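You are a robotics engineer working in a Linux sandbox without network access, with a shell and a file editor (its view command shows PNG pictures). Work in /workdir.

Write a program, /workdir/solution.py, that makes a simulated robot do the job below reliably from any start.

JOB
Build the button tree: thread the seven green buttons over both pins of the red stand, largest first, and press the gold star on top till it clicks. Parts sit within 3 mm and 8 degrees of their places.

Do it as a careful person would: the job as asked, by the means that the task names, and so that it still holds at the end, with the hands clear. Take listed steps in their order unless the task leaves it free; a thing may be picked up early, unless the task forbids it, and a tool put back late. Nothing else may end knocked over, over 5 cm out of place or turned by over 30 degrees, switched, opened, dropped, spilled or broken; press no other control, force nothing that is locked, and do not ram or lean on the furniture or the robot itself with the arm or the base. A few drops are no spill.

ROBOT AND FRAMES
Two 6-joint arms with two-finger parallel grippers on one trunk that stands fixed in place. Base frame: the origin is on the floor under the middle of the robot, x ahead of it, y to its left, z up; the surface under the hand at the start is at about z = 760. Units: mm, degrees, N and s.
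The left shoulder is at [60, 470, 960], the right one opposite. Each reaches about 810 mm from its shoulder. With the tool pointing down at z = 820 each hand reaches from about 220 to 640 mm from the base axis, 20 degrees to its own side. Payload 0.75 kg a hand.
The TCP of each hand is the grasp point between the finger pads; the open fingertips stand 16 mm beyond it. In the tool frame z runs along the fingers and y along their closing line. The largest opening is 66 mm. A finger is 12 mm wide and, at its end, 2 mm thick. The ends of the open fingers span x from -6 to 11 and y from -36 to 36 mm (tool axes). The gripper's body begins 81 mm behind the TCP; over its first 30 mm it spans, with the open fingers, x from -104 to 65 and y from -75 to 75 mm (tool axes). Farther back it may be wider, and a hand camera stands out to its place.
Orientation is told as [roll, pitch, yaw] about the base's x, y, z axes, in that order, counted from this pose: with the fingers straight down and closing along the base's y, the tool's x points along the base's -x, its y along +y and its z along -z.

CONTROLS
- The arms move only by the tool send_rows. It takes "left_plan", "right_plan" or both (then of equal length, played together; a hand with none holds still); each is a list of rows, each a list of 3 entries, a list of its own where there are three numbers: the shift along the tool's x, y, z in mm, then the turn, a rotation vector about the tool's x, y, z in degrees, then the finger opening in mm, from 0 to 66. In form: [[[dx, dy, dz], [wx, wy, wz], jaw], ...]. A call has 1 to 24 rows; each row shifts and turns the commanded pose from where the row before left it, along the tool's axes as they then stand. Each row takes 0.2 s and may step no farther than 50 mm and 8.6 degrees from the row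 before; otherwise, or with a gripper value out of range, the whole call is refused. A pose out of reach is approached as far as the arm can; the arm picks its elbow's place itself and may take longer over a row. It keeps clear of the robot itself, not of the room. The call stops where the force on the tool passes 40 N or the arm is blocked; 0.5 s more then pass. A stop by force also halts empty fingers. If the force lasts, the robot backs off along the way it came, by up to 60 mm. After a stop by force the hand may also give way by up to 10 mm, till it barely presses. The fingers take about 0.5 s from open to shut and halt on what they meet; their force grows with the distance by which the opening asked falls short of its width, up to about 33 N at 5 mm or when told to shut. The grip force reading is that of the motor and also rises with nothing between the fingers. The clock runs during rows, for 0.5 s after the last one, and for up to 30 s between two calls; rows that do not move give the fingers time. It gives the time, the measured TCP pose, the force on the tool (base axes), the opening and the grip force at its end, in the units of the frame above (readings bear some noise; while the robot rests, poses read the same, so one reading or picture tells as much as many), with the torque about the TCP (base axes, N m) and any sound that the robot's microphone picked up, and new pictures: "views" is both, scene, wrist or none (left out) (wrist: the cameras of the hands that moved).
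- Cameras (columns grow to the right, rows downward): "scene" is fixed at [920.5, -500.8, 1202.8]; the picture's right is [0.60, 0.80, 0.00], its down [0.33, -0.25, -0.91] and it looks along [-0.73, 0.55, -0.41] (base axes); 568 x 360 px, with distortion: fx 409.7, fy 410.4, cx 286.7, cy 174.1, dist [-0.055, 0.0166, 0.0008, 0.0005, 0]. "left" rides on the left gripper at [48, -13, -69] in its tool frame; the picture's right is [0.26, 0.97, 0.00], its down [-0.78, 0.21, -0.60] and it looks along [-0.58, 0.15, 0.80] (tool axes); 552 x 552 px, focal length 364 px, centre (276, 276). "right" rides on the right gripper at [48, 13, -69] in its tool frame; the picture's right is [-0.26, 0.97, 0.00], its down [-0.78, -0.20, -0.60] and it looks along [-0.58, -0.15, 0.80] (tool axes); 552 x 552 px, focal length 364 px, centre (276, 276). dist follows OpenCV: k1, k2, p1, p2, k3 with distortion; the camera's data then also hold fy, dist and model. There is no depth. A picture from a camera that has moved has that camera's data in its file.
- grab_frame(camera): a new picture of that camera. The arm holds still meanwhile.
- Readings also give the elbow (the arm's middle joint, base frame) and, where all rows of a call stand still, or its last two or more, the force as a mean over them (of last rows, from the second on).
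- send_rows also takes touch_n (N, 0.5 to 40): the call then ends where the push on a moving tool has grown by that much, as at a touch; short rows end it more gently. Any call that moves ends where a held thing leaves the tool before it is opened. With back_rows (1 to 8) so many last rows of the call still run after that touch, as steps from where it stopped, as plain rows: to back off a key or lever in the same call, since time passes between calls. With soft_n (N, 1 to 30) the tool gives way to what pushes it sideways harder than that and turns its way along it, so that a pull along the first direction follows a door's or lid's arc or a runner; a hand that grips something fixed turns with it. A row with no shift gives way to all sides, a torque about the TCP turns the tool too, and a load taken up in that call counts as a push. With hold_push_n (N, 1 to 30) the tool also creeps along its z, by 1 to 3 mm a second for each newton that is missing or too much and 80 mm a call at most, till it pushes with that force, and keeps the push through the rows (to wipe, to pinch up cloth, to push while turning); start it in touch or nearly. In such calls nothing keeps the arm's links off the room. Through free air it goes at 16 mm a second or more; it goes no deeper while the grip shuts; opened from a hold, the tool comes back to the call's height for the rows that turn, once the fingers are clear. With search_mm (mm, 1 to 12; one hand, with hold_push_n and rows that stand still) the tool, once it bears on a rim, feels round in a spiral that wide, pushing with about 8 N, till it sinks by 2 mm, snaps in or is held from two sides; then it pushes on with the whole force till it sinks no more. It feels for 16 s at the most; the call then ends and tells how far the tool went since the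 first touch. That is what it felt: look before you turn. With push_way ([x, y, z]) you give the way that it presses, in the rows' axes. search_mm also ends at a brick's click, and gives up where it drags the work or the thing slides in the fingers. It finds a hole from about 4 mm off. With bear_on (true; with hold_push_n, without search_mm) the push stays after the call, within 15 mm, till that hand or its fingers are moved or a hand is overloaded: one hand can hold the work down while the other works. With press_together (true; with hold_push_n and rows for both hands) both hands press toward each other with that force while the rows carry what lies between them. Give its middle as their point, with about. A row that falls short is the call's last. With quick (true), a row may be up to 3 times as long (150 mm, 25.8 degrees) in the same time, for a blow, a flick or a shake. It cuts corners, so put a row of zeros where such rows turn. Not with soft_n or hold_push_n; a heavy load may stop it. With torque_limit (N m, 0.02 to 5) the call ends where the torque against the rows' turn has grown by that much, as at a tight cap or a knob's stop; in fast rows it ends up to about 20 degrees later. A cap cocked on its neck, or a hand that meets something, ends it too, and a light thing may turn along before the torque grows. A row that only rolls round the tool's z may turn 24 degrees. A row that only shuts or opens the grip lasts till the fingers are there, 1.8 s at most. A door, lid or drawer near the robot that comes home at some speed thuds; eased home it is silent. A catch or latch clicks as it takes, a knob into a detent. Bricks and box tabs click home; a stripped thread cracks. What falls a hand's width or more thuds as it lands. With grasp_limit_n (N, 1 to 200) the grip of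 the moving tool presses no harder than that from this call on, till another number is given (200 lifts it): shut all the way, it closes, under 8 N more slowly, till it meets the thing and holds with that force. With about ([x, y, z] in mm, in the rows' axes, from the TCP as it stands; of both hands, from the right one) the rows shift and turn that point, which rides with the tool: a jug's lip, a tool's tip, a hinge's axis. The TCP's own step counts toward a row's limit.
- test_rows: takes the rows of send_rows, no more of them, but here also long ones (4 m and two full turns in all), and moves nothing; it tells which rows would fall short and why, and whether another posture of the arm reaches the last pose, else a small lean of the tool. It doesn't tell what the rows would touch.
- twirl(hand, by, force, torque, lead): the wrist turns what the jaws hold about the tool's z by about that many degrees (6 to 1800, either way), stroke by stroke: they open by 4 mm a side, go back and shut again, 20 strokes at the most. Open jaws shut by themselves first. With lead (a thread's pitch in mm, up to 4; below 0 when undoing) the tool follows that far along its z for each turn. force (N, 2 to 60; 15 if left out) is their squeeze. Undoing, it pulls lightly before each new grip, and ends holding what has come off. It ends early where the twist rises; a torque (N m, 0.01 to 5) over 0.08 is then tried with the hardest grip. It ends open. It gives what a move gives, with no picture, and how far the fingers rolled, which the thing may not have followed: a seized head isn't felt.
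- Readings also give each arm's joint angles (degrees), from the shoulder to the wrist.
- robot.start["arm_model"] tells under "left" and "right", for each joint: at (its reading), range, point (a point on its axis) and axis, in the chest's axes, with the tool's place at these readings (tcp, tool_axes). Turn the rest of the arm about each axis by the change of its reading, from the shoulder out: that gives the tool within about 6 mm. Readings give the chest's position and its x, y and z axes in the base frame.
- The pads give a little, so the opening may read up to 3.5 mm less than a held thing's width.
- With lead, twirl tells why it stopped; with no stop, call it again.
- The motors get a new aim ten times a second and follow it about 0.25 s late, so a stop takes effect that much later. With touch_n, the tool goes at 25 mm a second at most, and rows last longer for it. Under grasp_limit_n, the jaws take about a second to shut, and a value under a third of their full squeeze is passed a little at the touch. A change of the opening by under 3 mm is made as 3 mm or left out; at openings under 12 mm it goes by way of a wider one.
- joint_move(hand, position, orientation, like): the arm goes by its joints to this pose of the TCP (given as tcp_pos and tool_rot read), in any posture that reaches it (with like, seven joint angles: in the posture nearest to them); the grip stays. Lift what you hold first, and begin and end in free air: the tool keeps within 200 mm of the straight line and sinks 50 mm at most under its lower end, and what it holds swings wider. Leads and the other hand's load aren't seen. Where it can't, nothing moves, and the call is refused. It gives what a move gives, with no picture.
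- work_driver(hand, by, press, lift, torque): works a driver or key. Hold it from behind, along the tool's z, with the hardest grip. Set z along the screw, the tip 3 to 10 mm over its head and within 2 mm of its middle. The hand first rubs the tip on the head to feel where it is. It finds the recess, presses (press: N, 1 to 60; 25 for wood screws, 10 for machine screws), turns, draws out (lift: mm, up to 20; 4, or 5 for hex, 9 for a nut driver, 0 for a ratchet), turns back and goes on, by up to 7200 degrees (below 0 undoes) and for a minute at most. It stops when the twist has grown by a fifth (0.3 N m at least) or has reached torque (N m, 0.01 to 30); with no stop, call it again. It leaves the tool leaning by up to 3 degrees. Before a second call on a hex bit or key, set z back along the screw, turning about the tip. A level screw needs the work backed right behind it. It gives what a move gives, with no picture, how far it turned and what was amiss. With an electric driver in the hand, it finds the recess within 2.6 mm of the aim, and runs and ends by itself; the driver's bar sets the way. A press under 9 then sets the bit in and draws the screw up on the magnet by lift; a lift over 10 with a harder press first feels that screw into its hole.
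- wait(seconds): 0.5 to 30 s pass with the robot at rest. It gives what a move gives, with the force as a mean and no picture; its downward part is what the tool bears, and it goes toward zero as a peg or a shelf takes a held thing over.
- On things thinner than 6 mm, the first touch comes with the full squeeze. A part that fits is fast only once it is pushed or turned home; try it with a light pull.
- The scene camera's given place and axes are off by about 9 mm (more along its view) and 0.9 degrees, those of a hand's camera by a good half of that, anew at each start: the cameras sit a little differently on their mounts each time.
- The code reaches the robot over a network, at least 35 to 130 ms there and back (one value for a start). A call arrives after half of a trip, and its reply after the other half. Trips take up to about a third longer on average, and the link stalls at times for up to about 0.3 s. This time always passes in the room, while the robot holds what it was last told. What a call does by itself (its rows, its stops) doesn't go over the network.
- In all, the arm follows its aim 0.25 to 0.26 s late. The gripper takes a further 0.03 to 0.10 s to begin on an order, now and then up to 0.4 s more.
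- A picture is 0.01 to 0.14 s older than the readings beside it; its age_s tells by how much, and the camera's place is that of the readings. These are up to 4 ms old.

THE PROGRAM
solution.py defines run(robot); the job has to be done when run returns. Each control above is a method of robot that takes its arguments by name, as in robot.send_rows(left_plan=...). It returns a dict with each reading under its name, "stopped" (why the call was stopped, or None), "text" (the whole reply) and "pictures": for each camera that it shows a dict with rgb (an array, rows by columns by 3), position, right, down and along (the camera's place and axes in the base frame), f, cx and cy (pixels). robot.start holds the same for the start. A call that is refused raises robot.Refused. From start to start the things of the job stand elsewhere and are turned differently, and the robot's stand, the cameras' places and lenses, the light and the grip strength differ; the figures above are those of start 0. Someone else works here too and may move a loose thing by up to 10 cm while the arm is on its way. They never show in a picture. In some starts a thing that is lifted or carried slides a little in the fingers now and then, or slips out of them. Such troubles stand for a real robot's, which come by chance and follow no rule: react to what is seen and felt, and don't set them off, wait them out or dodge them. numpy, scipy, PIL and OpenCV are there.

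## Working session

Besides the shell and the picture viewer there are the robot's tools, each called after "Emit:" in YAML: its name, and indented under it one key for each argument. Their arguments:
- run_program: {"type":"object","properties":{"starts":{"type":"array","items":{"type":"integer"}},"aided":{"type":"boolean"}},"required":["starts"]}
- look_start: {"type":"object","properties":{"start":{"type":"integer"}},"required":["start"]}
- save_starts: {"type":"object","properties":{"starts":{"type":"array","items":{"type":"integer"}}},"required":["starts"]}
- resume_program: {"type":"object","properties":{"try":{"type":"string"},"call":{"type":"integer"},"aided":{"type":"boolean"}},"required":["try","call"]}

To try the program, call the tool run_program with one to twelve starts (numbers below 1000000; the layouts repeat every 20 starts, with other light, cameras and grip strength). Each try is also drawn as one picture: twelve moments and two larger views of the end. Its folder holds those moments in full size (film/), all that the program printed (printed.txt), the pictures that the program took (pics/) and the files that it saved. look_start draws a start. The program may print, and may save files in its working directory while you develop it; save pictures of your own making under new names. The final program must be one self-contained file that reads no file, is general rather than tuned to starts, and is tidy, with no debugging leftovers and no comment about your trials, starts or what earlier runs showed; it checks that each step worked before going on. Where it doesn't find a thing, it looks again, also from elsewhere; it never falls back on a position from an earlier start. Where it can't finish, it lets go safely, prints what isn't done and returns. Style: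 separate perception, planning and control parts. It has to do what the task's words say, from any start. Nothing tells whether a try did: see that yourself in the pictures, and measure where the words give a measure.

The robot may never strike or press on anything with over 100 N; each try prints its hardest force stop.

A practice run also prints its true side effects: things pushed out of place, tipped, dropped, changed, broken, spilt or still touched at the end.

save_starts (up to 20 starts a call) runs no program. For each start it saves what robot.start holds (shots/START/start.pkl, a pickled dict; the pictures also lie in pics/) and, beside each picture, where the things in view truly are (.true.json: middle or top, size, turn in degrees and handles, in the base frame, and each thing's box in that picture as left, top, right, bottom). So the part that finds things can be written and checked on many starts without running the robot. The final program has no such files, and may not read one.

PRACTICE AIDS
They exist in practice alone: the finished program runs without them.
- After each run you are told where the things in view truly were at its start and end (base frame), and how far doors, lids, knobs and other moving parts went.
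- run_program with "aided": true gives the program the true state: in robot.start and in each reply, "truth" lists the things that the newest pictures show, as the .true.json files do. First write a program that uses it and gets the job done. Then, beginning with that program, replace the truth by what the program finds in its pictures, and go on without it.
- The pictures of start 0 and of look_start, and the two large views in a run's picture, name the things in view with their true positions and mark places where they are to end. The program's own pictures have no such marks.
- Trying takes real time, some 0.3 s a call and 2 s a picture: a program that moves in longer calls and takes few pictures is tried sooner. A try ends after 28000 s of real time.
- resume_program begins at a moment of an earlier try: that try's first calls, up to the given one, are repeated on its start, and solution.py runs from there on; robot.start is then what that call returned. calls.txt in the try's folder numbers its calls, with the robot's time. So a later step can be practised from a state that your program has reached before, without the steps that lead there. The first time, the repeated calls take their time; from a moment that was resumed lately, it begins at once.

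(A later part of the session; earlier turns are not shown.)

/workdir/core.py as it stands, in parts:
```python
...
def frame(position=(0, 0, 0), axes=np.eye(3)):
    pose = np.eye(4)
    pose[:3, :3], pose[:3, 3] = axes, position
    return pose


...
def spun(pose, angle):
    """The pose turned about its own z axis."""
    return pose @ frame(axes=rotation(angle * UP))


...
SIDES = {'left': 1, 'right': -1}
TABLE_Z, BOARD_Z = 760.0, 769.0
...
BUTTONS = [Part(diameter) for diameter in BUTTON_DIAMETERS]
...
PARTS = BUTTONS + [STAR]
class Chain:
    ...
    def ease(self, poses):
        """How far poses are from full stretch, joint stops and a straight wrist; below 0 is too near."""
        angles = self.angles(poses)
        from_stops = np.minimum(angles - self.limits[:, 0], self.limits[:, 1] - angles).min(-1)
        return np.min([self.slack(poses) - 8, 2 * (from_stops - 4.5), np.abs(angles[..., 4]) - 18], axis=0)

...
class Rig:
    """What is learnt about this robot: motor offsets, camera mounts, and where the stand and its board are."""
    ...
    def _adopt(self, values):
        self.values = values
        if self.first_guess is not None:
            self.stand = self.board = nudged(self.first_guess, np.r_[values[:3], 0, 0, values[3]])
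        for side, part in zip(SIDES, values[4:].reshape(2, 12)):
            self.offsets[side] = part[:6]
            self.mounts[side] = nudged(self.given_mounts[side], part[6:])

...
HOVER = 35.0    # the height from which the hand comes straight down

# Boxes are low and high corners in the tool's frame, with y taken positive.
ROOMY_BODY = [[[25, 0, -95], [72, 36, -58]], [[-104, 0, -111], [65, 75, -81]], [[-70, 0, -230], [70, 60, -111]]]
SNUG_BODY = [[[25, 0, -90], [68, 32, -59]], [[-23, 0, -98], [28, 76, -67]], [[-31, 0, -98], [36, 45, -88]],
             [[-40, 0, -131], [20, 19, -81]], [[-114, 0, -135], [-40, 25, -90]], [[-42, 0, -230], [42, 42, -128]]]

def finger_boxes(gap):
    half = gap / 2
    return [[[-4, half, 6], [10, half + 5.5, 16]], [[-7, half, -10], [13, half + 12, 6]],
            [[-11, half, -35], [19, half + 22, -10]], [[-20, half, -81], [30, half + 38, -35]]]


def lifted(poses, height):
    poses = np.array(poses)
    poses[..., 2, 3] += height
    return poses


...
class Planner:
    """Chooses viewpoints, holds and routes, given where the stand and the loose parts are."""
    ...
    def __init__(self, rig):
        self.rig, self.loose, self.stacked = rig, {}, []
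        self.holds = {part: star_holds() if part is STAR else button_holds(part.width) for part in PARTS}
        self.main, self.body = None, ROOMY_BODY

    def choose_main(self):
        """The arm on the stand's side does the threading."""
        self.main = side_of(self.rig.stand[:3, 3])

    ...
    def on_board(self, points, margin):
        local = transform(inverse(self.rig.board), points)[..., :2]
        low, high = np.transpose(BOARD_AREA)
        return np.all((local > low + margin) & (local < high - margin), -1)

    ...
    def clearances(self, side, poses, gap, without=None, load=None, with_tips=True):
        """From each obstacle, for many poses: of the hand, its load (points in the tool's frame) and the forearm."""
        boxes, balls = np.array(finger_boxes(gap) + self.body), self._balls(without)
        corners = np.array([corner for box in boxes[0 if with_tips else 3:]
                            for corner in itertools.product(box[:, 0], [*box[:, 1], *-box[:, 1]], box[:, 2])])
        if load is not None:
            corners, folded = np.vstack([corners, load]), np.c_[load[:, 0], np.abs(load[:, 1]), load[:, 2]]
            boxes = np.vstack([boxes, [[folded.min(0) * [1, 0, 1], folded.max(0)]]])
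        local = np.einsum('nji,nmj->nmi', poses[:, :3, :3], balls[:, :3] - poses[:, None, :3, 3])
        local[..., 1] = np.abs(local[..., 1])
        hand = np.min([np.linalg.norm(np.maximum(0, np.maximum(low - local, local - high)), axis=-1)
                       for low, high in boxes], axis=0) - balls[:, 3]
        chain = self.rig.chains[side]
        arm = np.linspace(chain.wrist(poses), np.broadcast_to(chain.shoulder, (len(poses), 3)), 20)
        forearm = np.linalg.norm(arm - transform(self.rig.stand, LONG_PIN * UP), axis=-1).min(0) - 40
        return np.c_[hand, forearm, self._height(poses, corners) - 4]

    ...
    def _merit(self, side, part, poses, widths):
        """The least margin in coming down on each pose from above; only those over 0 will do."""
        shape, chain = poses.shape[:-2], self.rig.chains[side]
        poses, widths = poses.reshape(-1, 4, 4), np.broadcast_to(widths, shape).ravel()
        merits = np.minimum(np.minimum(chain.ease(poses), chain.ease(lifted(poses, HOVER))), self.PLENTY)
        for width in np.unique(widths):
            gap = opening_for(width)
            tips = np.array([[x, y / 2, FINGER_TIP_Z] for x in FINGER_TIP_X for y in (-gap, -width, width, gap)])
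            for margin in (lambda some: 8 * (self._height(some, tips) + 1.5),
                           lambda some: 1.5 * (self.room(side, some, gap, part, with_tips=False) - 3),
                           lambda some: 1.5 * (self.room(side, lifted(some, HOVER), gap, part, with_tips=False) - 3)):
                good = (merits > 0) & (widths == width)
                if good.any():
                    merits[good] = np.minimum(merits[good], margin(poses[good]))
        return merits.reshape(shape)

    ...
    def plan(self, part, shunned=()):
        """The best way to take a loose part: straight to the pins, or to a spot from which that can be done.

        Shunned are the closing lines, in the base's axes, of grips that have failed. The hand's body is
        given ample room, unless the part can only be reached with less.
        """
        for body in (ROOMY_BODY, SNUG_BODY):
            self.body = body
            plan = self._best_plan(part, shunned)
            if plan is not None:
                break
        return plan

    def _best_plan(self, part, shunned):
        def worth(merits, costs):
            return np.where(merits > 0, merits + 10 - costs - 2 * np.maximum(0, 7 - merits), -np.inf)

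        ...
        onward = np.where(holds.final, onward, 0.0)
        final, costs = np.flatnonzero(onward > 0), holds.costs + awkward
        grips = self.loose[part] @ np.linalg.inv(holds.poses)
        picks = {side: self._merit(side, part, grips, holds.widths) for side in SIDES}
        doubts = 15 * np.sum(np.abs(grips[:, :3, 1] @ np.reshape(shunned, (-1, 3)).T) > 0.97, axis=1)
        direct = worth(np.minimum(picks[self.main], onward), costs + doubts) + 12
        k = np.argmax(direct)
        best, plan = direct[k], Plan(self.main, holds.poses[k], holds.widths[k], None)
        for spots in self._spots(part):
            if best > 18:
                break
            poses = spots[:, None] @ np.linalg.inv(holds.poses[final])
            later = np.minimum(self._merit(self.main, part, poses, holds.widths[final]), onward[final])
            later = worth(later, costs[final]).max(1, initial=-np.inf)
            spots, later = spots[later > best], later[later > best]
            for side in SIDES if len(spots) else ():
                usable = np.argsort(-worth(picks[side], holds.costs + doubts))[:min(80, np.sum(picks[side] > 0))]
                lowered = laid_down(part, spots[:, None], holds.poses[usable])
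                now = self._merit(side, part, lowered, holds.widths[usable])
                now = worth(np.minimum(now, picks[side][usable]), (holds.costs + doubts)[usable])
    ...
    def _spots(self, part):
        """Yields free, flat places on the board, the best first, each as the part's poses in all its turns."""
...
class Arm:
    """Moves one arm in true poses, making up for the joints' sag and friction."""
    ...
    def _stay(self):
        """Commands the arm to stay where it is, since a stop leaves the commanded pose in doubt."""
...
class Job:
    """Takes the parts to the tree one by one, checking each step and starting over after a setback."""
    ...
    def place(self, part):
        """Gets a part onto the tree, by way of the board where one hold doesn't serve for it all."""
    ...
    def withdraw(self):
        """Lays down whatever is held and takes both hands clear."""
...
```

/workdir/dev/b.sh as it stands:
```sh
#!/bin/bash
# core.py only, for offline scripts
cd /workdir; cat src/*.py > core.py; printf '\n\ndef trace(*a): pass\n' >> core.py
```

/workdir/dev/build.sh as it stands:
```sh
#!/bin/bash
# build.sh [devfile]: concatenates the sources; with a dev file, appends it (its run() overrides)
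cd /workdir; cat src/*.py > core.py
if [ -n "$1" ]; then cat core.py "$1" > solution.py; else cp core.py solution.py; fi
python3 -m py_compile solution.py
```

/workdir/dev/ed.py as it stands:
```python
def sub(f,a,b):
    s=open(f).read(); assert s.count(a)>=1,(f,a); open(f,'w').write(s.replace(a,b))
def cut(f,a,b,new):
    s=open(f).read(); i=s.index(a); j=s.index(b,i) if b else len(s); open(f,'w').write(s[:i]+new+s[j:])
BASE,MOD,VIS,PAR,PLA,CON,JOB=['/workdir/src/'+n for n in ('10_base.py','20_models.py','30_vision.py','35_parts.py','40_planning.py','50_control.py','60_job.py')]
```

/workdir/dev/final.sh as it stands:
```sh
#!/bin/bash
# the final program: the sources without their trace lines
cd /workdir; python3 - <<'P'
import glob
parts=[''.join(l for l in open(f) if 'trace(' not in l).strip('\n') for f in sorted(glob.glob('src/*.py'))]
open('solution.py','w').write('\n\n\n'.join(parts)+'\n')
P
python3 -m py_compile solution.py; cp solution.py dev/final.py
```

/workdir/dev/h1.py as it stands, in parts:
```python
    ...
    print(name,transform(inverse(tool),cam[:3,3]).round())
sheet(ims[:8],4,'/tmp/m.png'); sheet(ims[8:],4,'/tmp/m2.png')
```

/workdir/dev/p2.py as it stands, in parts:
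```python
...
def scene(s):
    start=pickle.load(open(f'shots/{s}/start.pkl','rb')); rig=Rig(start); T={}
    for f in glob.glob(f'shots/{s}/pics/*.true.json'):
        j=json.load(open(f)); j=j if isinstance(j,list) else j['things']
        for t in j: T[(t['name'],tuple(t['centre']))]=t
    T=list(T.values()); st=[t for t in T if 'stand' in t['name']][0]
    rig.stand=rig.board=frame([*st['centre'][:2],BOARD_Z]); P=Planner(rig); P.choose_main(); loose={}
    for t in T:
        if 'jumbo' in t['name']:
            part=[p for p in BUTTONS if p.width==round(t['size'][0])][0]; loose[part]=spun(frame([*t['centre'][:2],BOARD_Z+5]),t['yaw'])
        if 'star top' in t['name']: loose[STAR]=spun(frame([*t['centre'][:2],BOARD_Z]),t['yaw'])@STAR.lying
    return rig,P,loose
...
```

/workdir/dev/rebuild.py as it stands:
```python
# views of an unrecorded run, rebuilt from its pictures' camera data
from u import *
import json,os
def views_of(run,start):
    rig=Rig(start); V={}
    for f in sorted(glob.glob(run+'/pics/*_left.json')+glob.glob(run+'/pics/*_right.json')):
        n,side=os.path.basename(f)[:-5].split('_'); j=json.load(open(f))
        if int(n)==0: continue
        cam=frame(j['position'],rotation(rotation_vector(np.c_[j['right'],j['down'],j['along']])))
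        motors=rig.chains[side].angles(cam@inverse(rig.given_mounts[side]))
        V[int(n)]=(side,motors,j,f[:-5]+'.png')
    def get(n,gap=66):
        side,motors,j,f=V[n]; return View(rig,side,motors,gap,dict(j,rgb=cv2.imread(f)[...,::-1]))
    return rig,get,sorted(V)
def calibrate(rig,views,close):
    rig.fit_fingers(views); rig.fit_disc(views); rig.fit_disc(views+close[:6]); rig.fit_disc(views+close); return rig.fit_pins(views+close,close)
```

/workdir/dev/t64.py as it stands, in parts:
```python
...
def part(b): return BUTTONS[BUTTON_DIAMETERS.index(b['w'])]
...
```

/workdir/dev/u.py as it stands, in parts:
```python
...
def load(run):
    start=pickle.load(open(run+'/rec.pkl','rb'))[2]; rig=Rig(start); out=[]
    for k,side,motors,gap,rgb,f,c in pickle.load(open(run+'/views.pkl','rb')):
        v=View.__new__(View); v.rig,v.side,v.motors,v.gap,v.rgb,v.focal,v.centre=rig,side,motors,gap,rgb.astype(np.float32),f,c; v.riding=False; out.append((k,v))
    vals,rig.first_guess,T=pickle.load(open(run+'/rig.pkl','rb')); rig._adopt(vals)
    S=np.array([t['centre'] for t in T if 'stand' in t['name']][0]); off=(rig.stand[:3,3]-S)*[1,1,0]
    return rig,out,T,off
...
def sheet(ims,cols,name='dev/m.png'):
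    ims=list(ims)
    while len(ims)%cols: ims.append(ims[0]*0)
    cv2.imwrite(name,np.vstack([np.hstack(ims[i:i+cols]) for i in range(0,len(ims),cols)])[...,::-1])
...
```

View /tmp/m3.png

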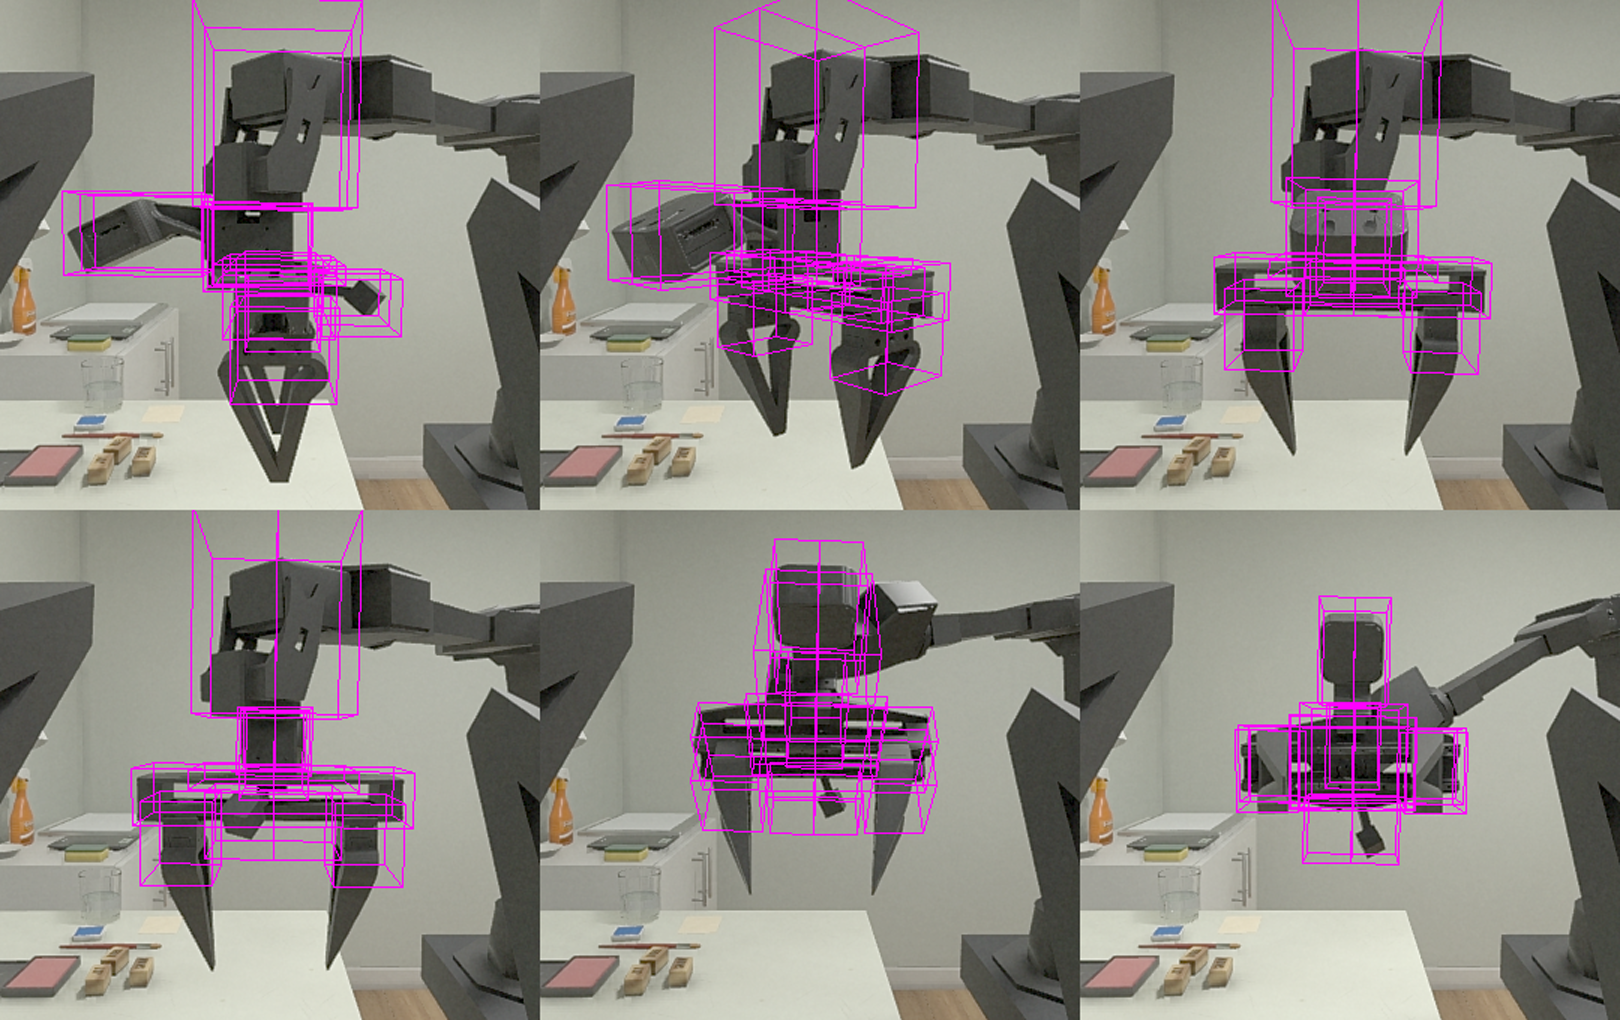

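```bash
cd /workdir && cat > dev/e48.py <<'E'
from ed import *
cut(PLA,'# Boxes are low and high','def finger_boxes','''# body: boxes round the hand behind its fingers, as low and high corners in the tool's frame with y taken positive.
# grace: by how much a pose may fall short of the usual margins.
Caution = namedtuple('Caution', 'body grace')
ROOMY = Caution([[[25, 0, -95], [72, 36, -58]], [[-104, 0, -111], [65, 75, -81]], [[-70, 0, -230], [70, 60, -111]]], 0)
SNUG = Caution([[[25, 0, -90], [68, 32, -59]], [[-23, 0, -98], [28, 76, -67]], [[-31, 0, -98], [36, 45, -88]],
                [[-40, 0, -131], [20, 19, -81]], [[-114, 0, -135], [-40, 25, -90]], [[-42, 0, -230], [42, 42, -128]]], 4)


''')
sub(PLA,'finger_boxes(gap) + self.body)','finger_boxes(gap) + self.caution.body)')
sub(PLA,'self.main, self.body = None, ROOMY_BODY','self.main, self.caution = None, ROOMY')
sub(PLA,'''The hand's body is
        given ample room, unless the part can only be reached with less.''','''The hand is
        given ample room, unless the part can only be reached with less.''')
sub(PLA,'''        for body in (ROOMY_BODY, SNUG_BODY):
            self.body = body
''','''        for caution in (ROOMY, SNUG):
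            self.caution = caution
''')
sub(PLA,'''        shape, chain = poses.shape[:-2], self.rig.chains[side]
''','''        shape, chain, grace = poses.shape[:-2], self.rig.chains[side], self.caution.grace
''')
sub(PLA,'merits = np.minimum(np.minimum(chain.ease(poses), chain.ease(lifted(poses, HOVER))), self.PLENTY)','merits = np.minimum(np.minimum(chain.ease(poses), chain.ease(lifted(poses, HOVER))) + grace, self.PLENTY)')
sub(PLA,'merits[good] = np.minimum(merits[good], margin(poses[good]))','merits[good] = np.minimum(merits[good], margin(poses[good]) + grace)')
sub(PLA,'''        for spots in self._spots(part):
            if best > 18:
                break
''','''        enough = min(18, max(worth(picks[side], holds.costs + doubts).max() for side in SIDES) - 1)
        for spots in self._spots(part):
            if best >= enough:
                break
''')
E
cd dev && python3 e48.py && cd .. && bash dev/b.sh && awk 'length>120' core.py && cat > dev/p5.py <<'E'
from p2 import *
import core
start,values,first,loose=pickle.load(open('dev/p1.pkl','rb')); rig=Rig(start); rig.first_guess=first; rig._adopt(values)
P=Planner(rig); P.choose_main(); P.loose={p:loose[p.width] for p in PARTS if p.width in loose}; P.stacked=[BUTTONS[0]]; part=BUTTONS[1]
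t=time.time(); p=P.plan(part); print(p.side,p.spot[:3,3], time.time()-t, P.caution is SNUG)
for s,k in ((4,1),(15,3),(4,6),(4,7)):
    rig,P,loose=scene(s); part=PARTS[k]; P.stacked=PARTS[:k]; H=P.holds[part]
    print('layout',s,part.name,rig.stand[:2,3])
    for x in range(620,int(rig.stand[0,3])+20,-15):
        row=''
        for y in range(240,-330,-15):
            c=np.array([x,y,0.])
            if np.linalg.norm(c[:2]-rig.stand[:2,3])<48+part.reach: row+='O'; continue
            P.loose={part:spun(frame([x,y,BOARD_Z if P.on_board(c,-part.reach) else TABLE_Z]),37*x+y)@part.lying}
            grips=P.loose[part]@np.linalg.inv(H.poses); ch='#'
            for cau,sym in ((ROOMY,'.'),(SNUG,'s')):
                P.caution=cau
                if max(P._merit(side,part,grips,H.widths).max() for side in SIDES)>0: ch=sym; break
            row+=ch
        print(x,row)
E
time timeout 570 python3 dev/p5.py
```

```text
                [[-40, 0, -131], [20, 19, -81]], [[-114, 0, -135], [-40, 25, -90]], [[-42, 0, -230], [42, 42, -128]]], 4)
            trace('pick', part.width, plan.side, 'relay' if plan.spot is not None else 'direct', seen.quality, seen.pose is None or difference(seen.pose, pose))
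            trace('  dip', self.ASIDE.index(aside), difference(arm.pose @ hold, self.planner.over_pins(part, hold, 0) @ hold), arm.force)
right [356.43  51.41 774.  ] 0.6584053039550781 True
layout 4 the 52 mm button [ 465. -100.]
620 ...............s#sss..................
605 ................sss...................
590 .................sss..................
575 ..................ssss................
560 ...................sssssss............
545 ....................ssss..............
530 ...................s#OOOOO............
515 ...................sOOOOOOO...........
500 ...................OOOOOOOOO..........
layout 15 the 40 mm button [515. -50.]
620 ...............######.................
605 ................######s...............
590 .................#####................
575 ................s#OOOO#...............
560 ................OOOOOOO...............
545 ................OOOOOOOO..............
layout 4 the 25 mm button [ 465. -100.]
620 ...............s#sss..................
605 ................sss...................
590 .................sss..................
575 ..................ss..................
560 ...................ss.................
545 ...................#####sss...........
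530 ....................s###s.............
515 ....................#OOOO.............
500 ....................OOOOOO............
layout 4 the star [ 465. -100.]
620 ..............s#####s.................
605 ..............s#s#sss.................
590 .................##ss.s...............
575 .................s#s.s................
560 .................s##s#s...............
545 ...................sss#...............
530 ..................s#OOOOOO............
515 ...................OOOOOOOO...........
500 ...................OOOOOOOOO..........
real	0m54.417s
user	0m52.682s
sys	0m0.273s
```

```bash
cd /workdir && cat > dev/e49.py <<'E'
from ed import *
cut(PLA,'ROOMY = Caution','def finger_boxes','''ROOMY = Caution(grace=0, body=[[[25, 0, -95], [72, 36, -58]], [[-104, 0, -111], [65, 75, -81]],
                               [[-70, 0, -230], [70, 60, -111]]])
SNUG = Caution(grace=4, body=[[[25, 0, -90], [68, 32, -59]], [[-23, 0, -98], [28, 76, -67]],
                              [[-31, 0, -98], [36, 45, -88]], [[-40, 0, -131], [20, 19, -81]],
                              [[-114, 0, -135], [-40, 25, -90]], [[-42, 0, -230], [42, 42, -128]]])


''')
E
cd dev && python3 e49.py && cd .. && bash dev/b.sh && bash dev/final.sh && awk 'length>120' solution.py; diff dev/final_024.py solution.py
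```

```text
863,864c863,873
< def hand_boxes(gap):
<     """Boxes round the hand, as low and high corners in the tool's frame with y taken positive."""
---
> # body: boxes round the hand behind its fingers, as low and high corners in the tool's frame with y taken positive.
> # grace: by how much a pose may fall short of the usual margins.
> Caution = namedtuple('Caution', 'body grace')
> ROOMY = Caution(grace=0, body=[[[25, 0, -95], [72, 36, -58]], [[-104, 0, -111], [65, 75, -81]],
>                                [[-70, 0, -230], [70, 60, -111]]])
> SNUG = Caution(grace=4, body=[[[25, 0, -90], [68, 32, -59]], [[-23, 0, -98], [28, 76, -67]],
>                               [[-31, 0, -98], [36, 45, -88]], [[-40, 0, -131], [20, 19, -81]],
>                               [[-114, 0, -135], [-40, 25, -90]], [[-42, 0, -230], [42, 42, -128]]])
> 
> 
> def finger_boxes(gap):
866,868c875,876
<     return np.array([[[-4, half, 6], [10, half + 5.5, 16]], [[-7, half, -10], [13, half + 12, 6]],
<                      [[-11, half, -35], [19, half + 22, -10]], [[-20, half, -81], [30, half + 38, -35]],
<                      [[25, 0, -95], [72, 36, -58]], [[-104, 0, -111], [65, 75, -81]], [[-70, 0, -230], [70, 60, -111]]])
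---
>     return [[[-4, half, 6], [10, half + 5.5, 16]], [[-7, half, -10], [13, half + 12, 6]],
>             [[-11, half, -35], [19, half + 22, -10]], [[-20, half, -81], [30, half + 38, -35]]]
937c945
<         self.main = None
---
>         self.main, self.caution = None, ROOMY
971c979
<         boxes, balls = hand_boxes(gap), self._balls(without)
---
>         boxes, balls = np.array(finger_boxes(gap) + self.caution.body), self._balls(without)
991c999
<         shape, chain = poses.shape[:-2], self.rig.chains[side]
---
>         shape, chain, grace = poses.shape[:-2], self.rig.chains[side], self.caution.grace
993c1001
<         merits = np.minimum(np.minimum(chain.ease(poses), chain.ease(lifted(poses, HOVER))), self.PLENTY)
---
>         merits = np.minimum(np.minimum(chain.ease(poses), chain.ease(lifted(poses, HOVER))) + grace, self.PLENTY)
1002c1010
<                     merits[good] = np.minimum(merits[good], margin(poses[good]))
---
>                     merits[good] = np.minimum(merits[good], margin(poses[good]) + grace)
1019c1027,1028
<         Shunned are the closing lines, in the base's axes, of grips that have failed.
---
>         Shunned are the closing lines, in the base's axes, of grips that have failed. The hand is
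>         given ample room, unless the part can only be reached with less.
1020a1030,1037
>         for caution in (ROOMY, SNUG):
>             self.caution = caution
>             plan = self._best_plan(part, shunned)
>             if plan is not None:
>                 break
>         return plan
> 
>     def _best_plan(self, part, shunned):
1033a1051
>         enough = min(18, max(worth(picks[side], holds.costs + doubts).max() for side in SIDES) - 1)
1035c1053
<             if best > 18:
---
>             if best >= enough:
```

Emit:
run_program:
  starts: [423404]
  aided: false

```text
start 423404: the program ran to its end; ended at 467 s after 221 calls; force stops 0; side effects: none; picture: runs/027_start423404/film.png
truly, at the start (base frame, mm): jumbo button middle [509.0, -237.0, 774.0], turned 45.0 degrees; jumbo button middle [534.0, 7.0, 773.0], turned -142.0 degrees; jumbo button middle [507.0, 219.0, 771.0], turned 78.0 degrees; jumbo button middle [415.0, -376.0, 774.0], turned 168.0 degrees; jumbo button middle [345.0, -44.0, 774.0], turned -131.0 degrees; jumbo button middle [451.0, 51.0, 774.0], turned 3.0 degrees; jumbo button middle [408.0, -166.0, 774.0], turned -131.0 degrees; star topper middle [425.0, -247.0, 779.0], turned -136.0 degrees; tree stand middle [465.0, -100.0, 842.0], turned -90.0 degrees; button tree board middle [425.0, -100.0, 769.0], turned -90.0 degrees
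truly, at the end (base frame, mm): jumbo button middle [463.0, -100.0, 840.0], turned 90.0 degrees; jumbo button middle [463.0, -100.0, 850.0], turned -90.0 degrees; jumbo button middle [463.0, -100.0, 860.0], turned -90.0 degrees; jumbo button middle [463.0, -100.0, 870.0], turned -90.0 degrees; jumbo button middle [463.0, -100.0, 880.0], turned -90.0 degrees; jumbo button middle [463.0, -100.0, 890.0], turned 90.0 degrees; jumbo button middle [464.0, -100.0, 900.0], turned -89.0 degrees; star topper middle [464.0, -100.0, 931.0], turned 94.0 degrees; snow stamp middle [585.0, -620.0, 773.0], turned -88.0 degrees; tree stand middle [464.0, -100.0, 842.0], turned -90.0 degrees; button tree board middle [425.0, -99.0, 769.0], turned -90.0 degrees; red card front middle [645.0, 515.0, 760.0], turned -87.0 degrees
Trying again: the 25 mm button does not lie as it was seen.
Done: the seven buttons are threaded and the star has clicked home.
```

View /workdir/runs/027_start423404/film.png

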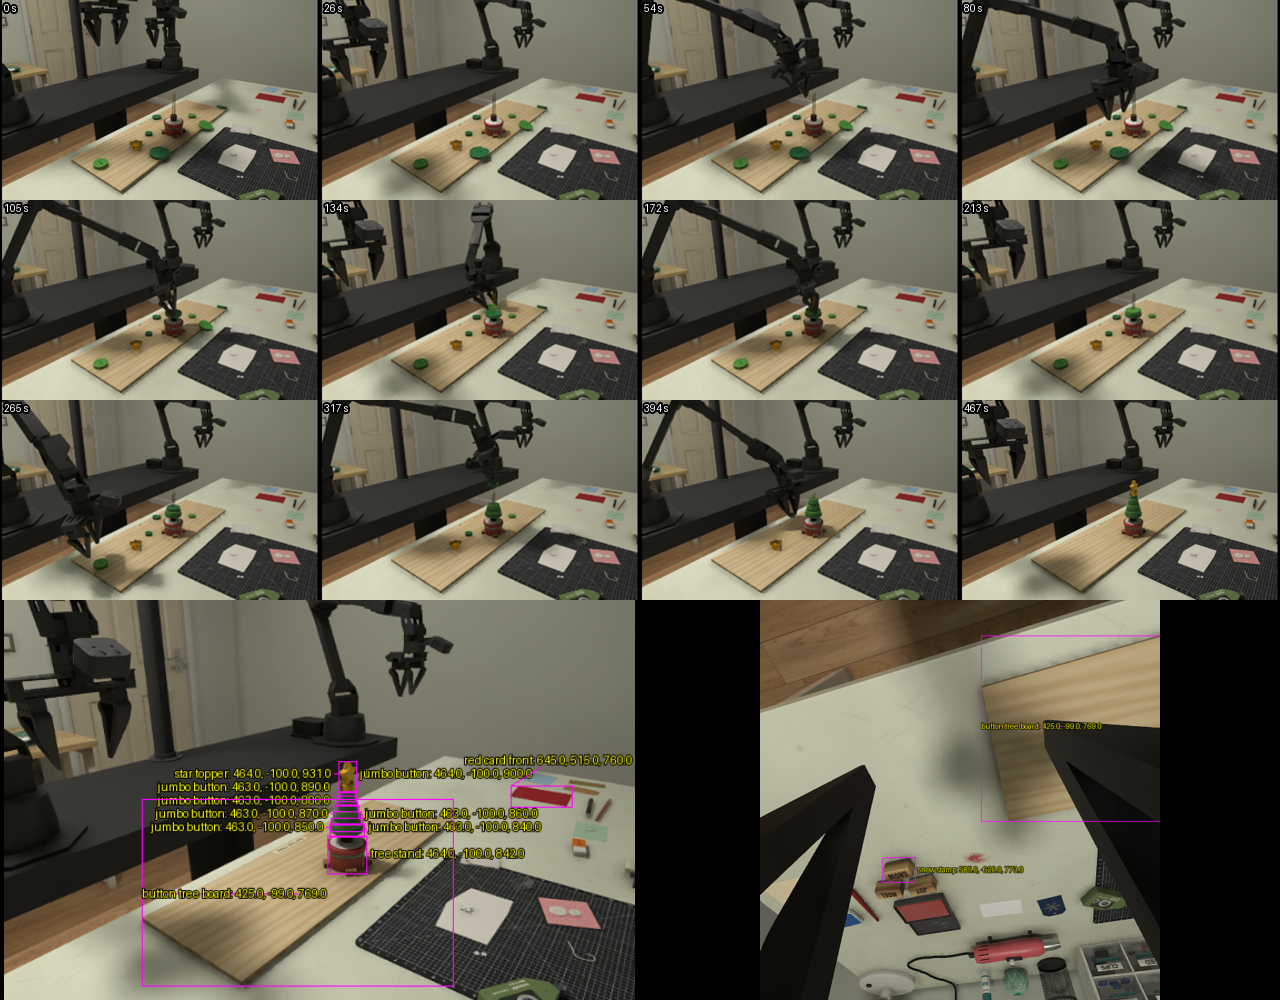

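```bash
cd /workdir && cat > dev/shift3.py <<'E'
from rebuild import *
ims=[]
s,run,lo,hi=int(sys.argv[1]),sys.argv[2],int(sys.argv[3]),int(sys.argv[4])
start=pickle.load(open(f'shots/{s}/start.pkl','rb'))
rig,get,ns=views_of(run,start)
for n in ns:
    if lo<=n<=hi:
        v=get(n,40); t=v.tool
        print(n,v.side,np.round(t[:3,3]),'z',np.round(t[:3,2],2),'y',np.round(t[:3,1],2))
        im=cv2.resize(np.clip(v.rgb,0,255).astype(np.uint8),(280,280)); cv2.putText(im,f'{n}',(4,16),0,.55,(255,255,0),2); ims.append(im)
sheet(ims,6,'/tmp/m.png')
E
python3 dev/shift3.py 423404 runs/027_start423404 55 92
```

```text
56 right [ 451. -116.  902.] z [ 0.25  0.17 -0.95] y [-0.47  0.88  0.04]
59 left [504.  31. 854.] z [ 0.08 -0.22 -0.97] y [ 0.92  0.38 -0.01]
60 left [503.  11. 836.] z [ 0.29 -0.14 -0.95] y [ 0.38  0.92 -0.02]
62 left [533.   9. 823.] z [ 0.37 -0.36 -0.86] y [ 0.45  0.88 -0.17]
68 left [533.   9. 820.] z [ 0.37 -0.37 -0.85] y [ 0.45  0.87 -0.18]
69 left [344.  44. 830.] z [ 0.66 -0.12 -0.74] y [ 0.12  0.99 -0.04]
77 right [339.  37. 830.] z [ 0.01  0.01 -1.  ] y [-0.55  0.84  0.  ]
78 right [358.  25. 822.] z [-0.01  0.18 -0.98] y [-0.97  0.22  0.05]
79 right [361.  39. 819.] z [ 0.29  0.05 -0.96] y [-0.21  0.98 -0.01]
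84 right [361.  36. 816.] z [ 0.3   0.04 -0.95] y [-0.21  0.98 -0.03]
85 right [ 467. -105.  958.] z [ 0.2   0.25 -0.95] y [-0.7   0.71  0.04]
```

```bash
cd /workdir && cat > dev/mk2.py <<'E'
from u import *
import base64
start,values,first,loose=pickle.load(open('dev/p1.pkl','rb'))
small={k:v for k,v in start.items() if k in ('arm_model','chest position','chest axes')}
small['pictures']={s:{k:np.array(v).tolist() for k,v in start['pictures'][s].items() if k!='rgb'} for s in SIDES}
open('dev/x8.py','w').write(f'''

def trace(*a):
    print(*[np.round(x, 1) if isinstance(x, (np.ndarray, float)) else x for x in a])


def run(robot):
    import pickle, base64
    small, values, first, loose = pickle.loads(base64.b64decode({base64.b64encode(pickle.dumps((small,values.tolist(),first.tolist(),{k:v.tolist() for k,v in loose.items()})))!r}))
    job = Job.__new__(Job)
    job.rig = Rig(small); job.rig.first_guess = np.array(first); job.rig._adopt(np.array(values))
    job.planner = Planner(job.rig); job.planner.choose_main()
    job.arms = {{side: Arm(robot, job.rig, side) for side in SIDES}}
    job.held, job.failed_grips = None, []
    for arm in job.arms.values():
        arm._stay()
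    job.planner.loose = {{p: np.array(loose[p.width]) for p in PARTS if p.width in loose}}
    job.planner.stacked = [BUTTONS[0]]
    job.place(BUTTONS[1])
    job.withdraw()
''')
E
python3 dev/mk2.py && bash dev/build.sh dev/x8.py && bash dev/b.sh
```

```text
(no output)
```

Emit:
resume_program:
  try: "024_start423404"
  call: 60
  aided: false

```text
start 423404: the program ran to its end; ended at 301 s after 40 calls; force stops 0; side effects: none; picture: runs/028_start423404/film.png
truly, at the start (base frame, mm): jumbo button middle [509.0, -237.0, 774.0], turned 45.0 degrees; jumbo button middle [534.0, 7.0, 773.0], turned -142.0 degrees; jumbo button middle [507.0, 219.0, 771.0], turned 78.0 degrees; jumbo button middle [415.0, -376.0, 774.0], turned 168.0 degrees; jumbo button middle [345.0, -44.0, 774.0], turned -131.0 degrees; jumbo button middle [451.0, 51.0, 774.0], turned 3.0 degrees; jumbo button middle [408.0, -166.0, 774.0], turned -131.0 degrees; star topper middle [425.0, -247.0, 779.0], turned -136.0 degrees; tree stand middle [465.0, -100.0, 842.0], turned -90.0 degrees; button tree board middle [425.0, -100.0, 769.0], turned -90.0 degrees
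truly, at the end (base frame, mm): jumbo button middle [464.0, -101.0, 840.0], turned 90.0 degrees; jumbo button middle [464.0, -100.0, 850.0], turned -90.0 degrees; jumbo button middle [507.0, 219.0, 771.0], turned 78.0 degrees; jumbo button middle [415.0, -376.0, 774.0], turned 168.0 degrees; jumbo button middle [345.0, -44.0, 774.0], turned -131.0 degrees; jumbo button middle [451.0, 51.0, 774.0], turned 3.0 degrees; jumbo button middle [408.0, -166.0, 774.0], turned -131.0 degrees; star topper middle [425.0, -247.0, 779.0], turned -136.0 degrees; snow stamp middle [585.0, -620.0, 773.0], turned -88.0 degrees; tree stand middle [465.0, -100.0, 842.0], turned -90.0 degrees; button tree board middle [425.0, -100.0, 769.0], turned -90.0 degrees; red card front middle [645.0, 515.0, 760.0], turned -87.0 degrees
pick 52 right relay 0.9 [-0.2  2.   0.9  1.5  2.3  0.1]
  reach [ 0.9  0.4  1.3 -0.  -0.2 -0. ]
  grip 50.4
  hold [-0.6 -0.1  0.2 -0.9  0.9 -0.1]
pick 52 right direct 1.0 [-1.3 -1.   1.5  0.2  0.4  0.4]
  reach [-0.5  0.2 -1.3 -0.1 -0.1  0.4]
  grip 50.4
  hold [-0.3 -0.1  0.2  0.2  0.1 -0.9]
  pins [ 0.2 -0.9 -0.   0.   0.   0.8]
  trimmed [0.4 0.3 0.8]
  dip 0 [ -1.7  -1.8 -12.1  -1.4   1.2   0.3] [-0.9  0.2  2.2]
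  down [-0.4  0.1  2.8] [-0.4  1.   3.5]
  seated 0.8 [-0.9 -0.1 -1.2] 1.5
```

```bash
cd /workdir && cp dev/final.py solution.py && md5sum solution.py && grep -c "trace\|truth\|pickle" solution.py
```

```text
c30ae2778ae8fdce311efe75475af971  solution.py
0
```

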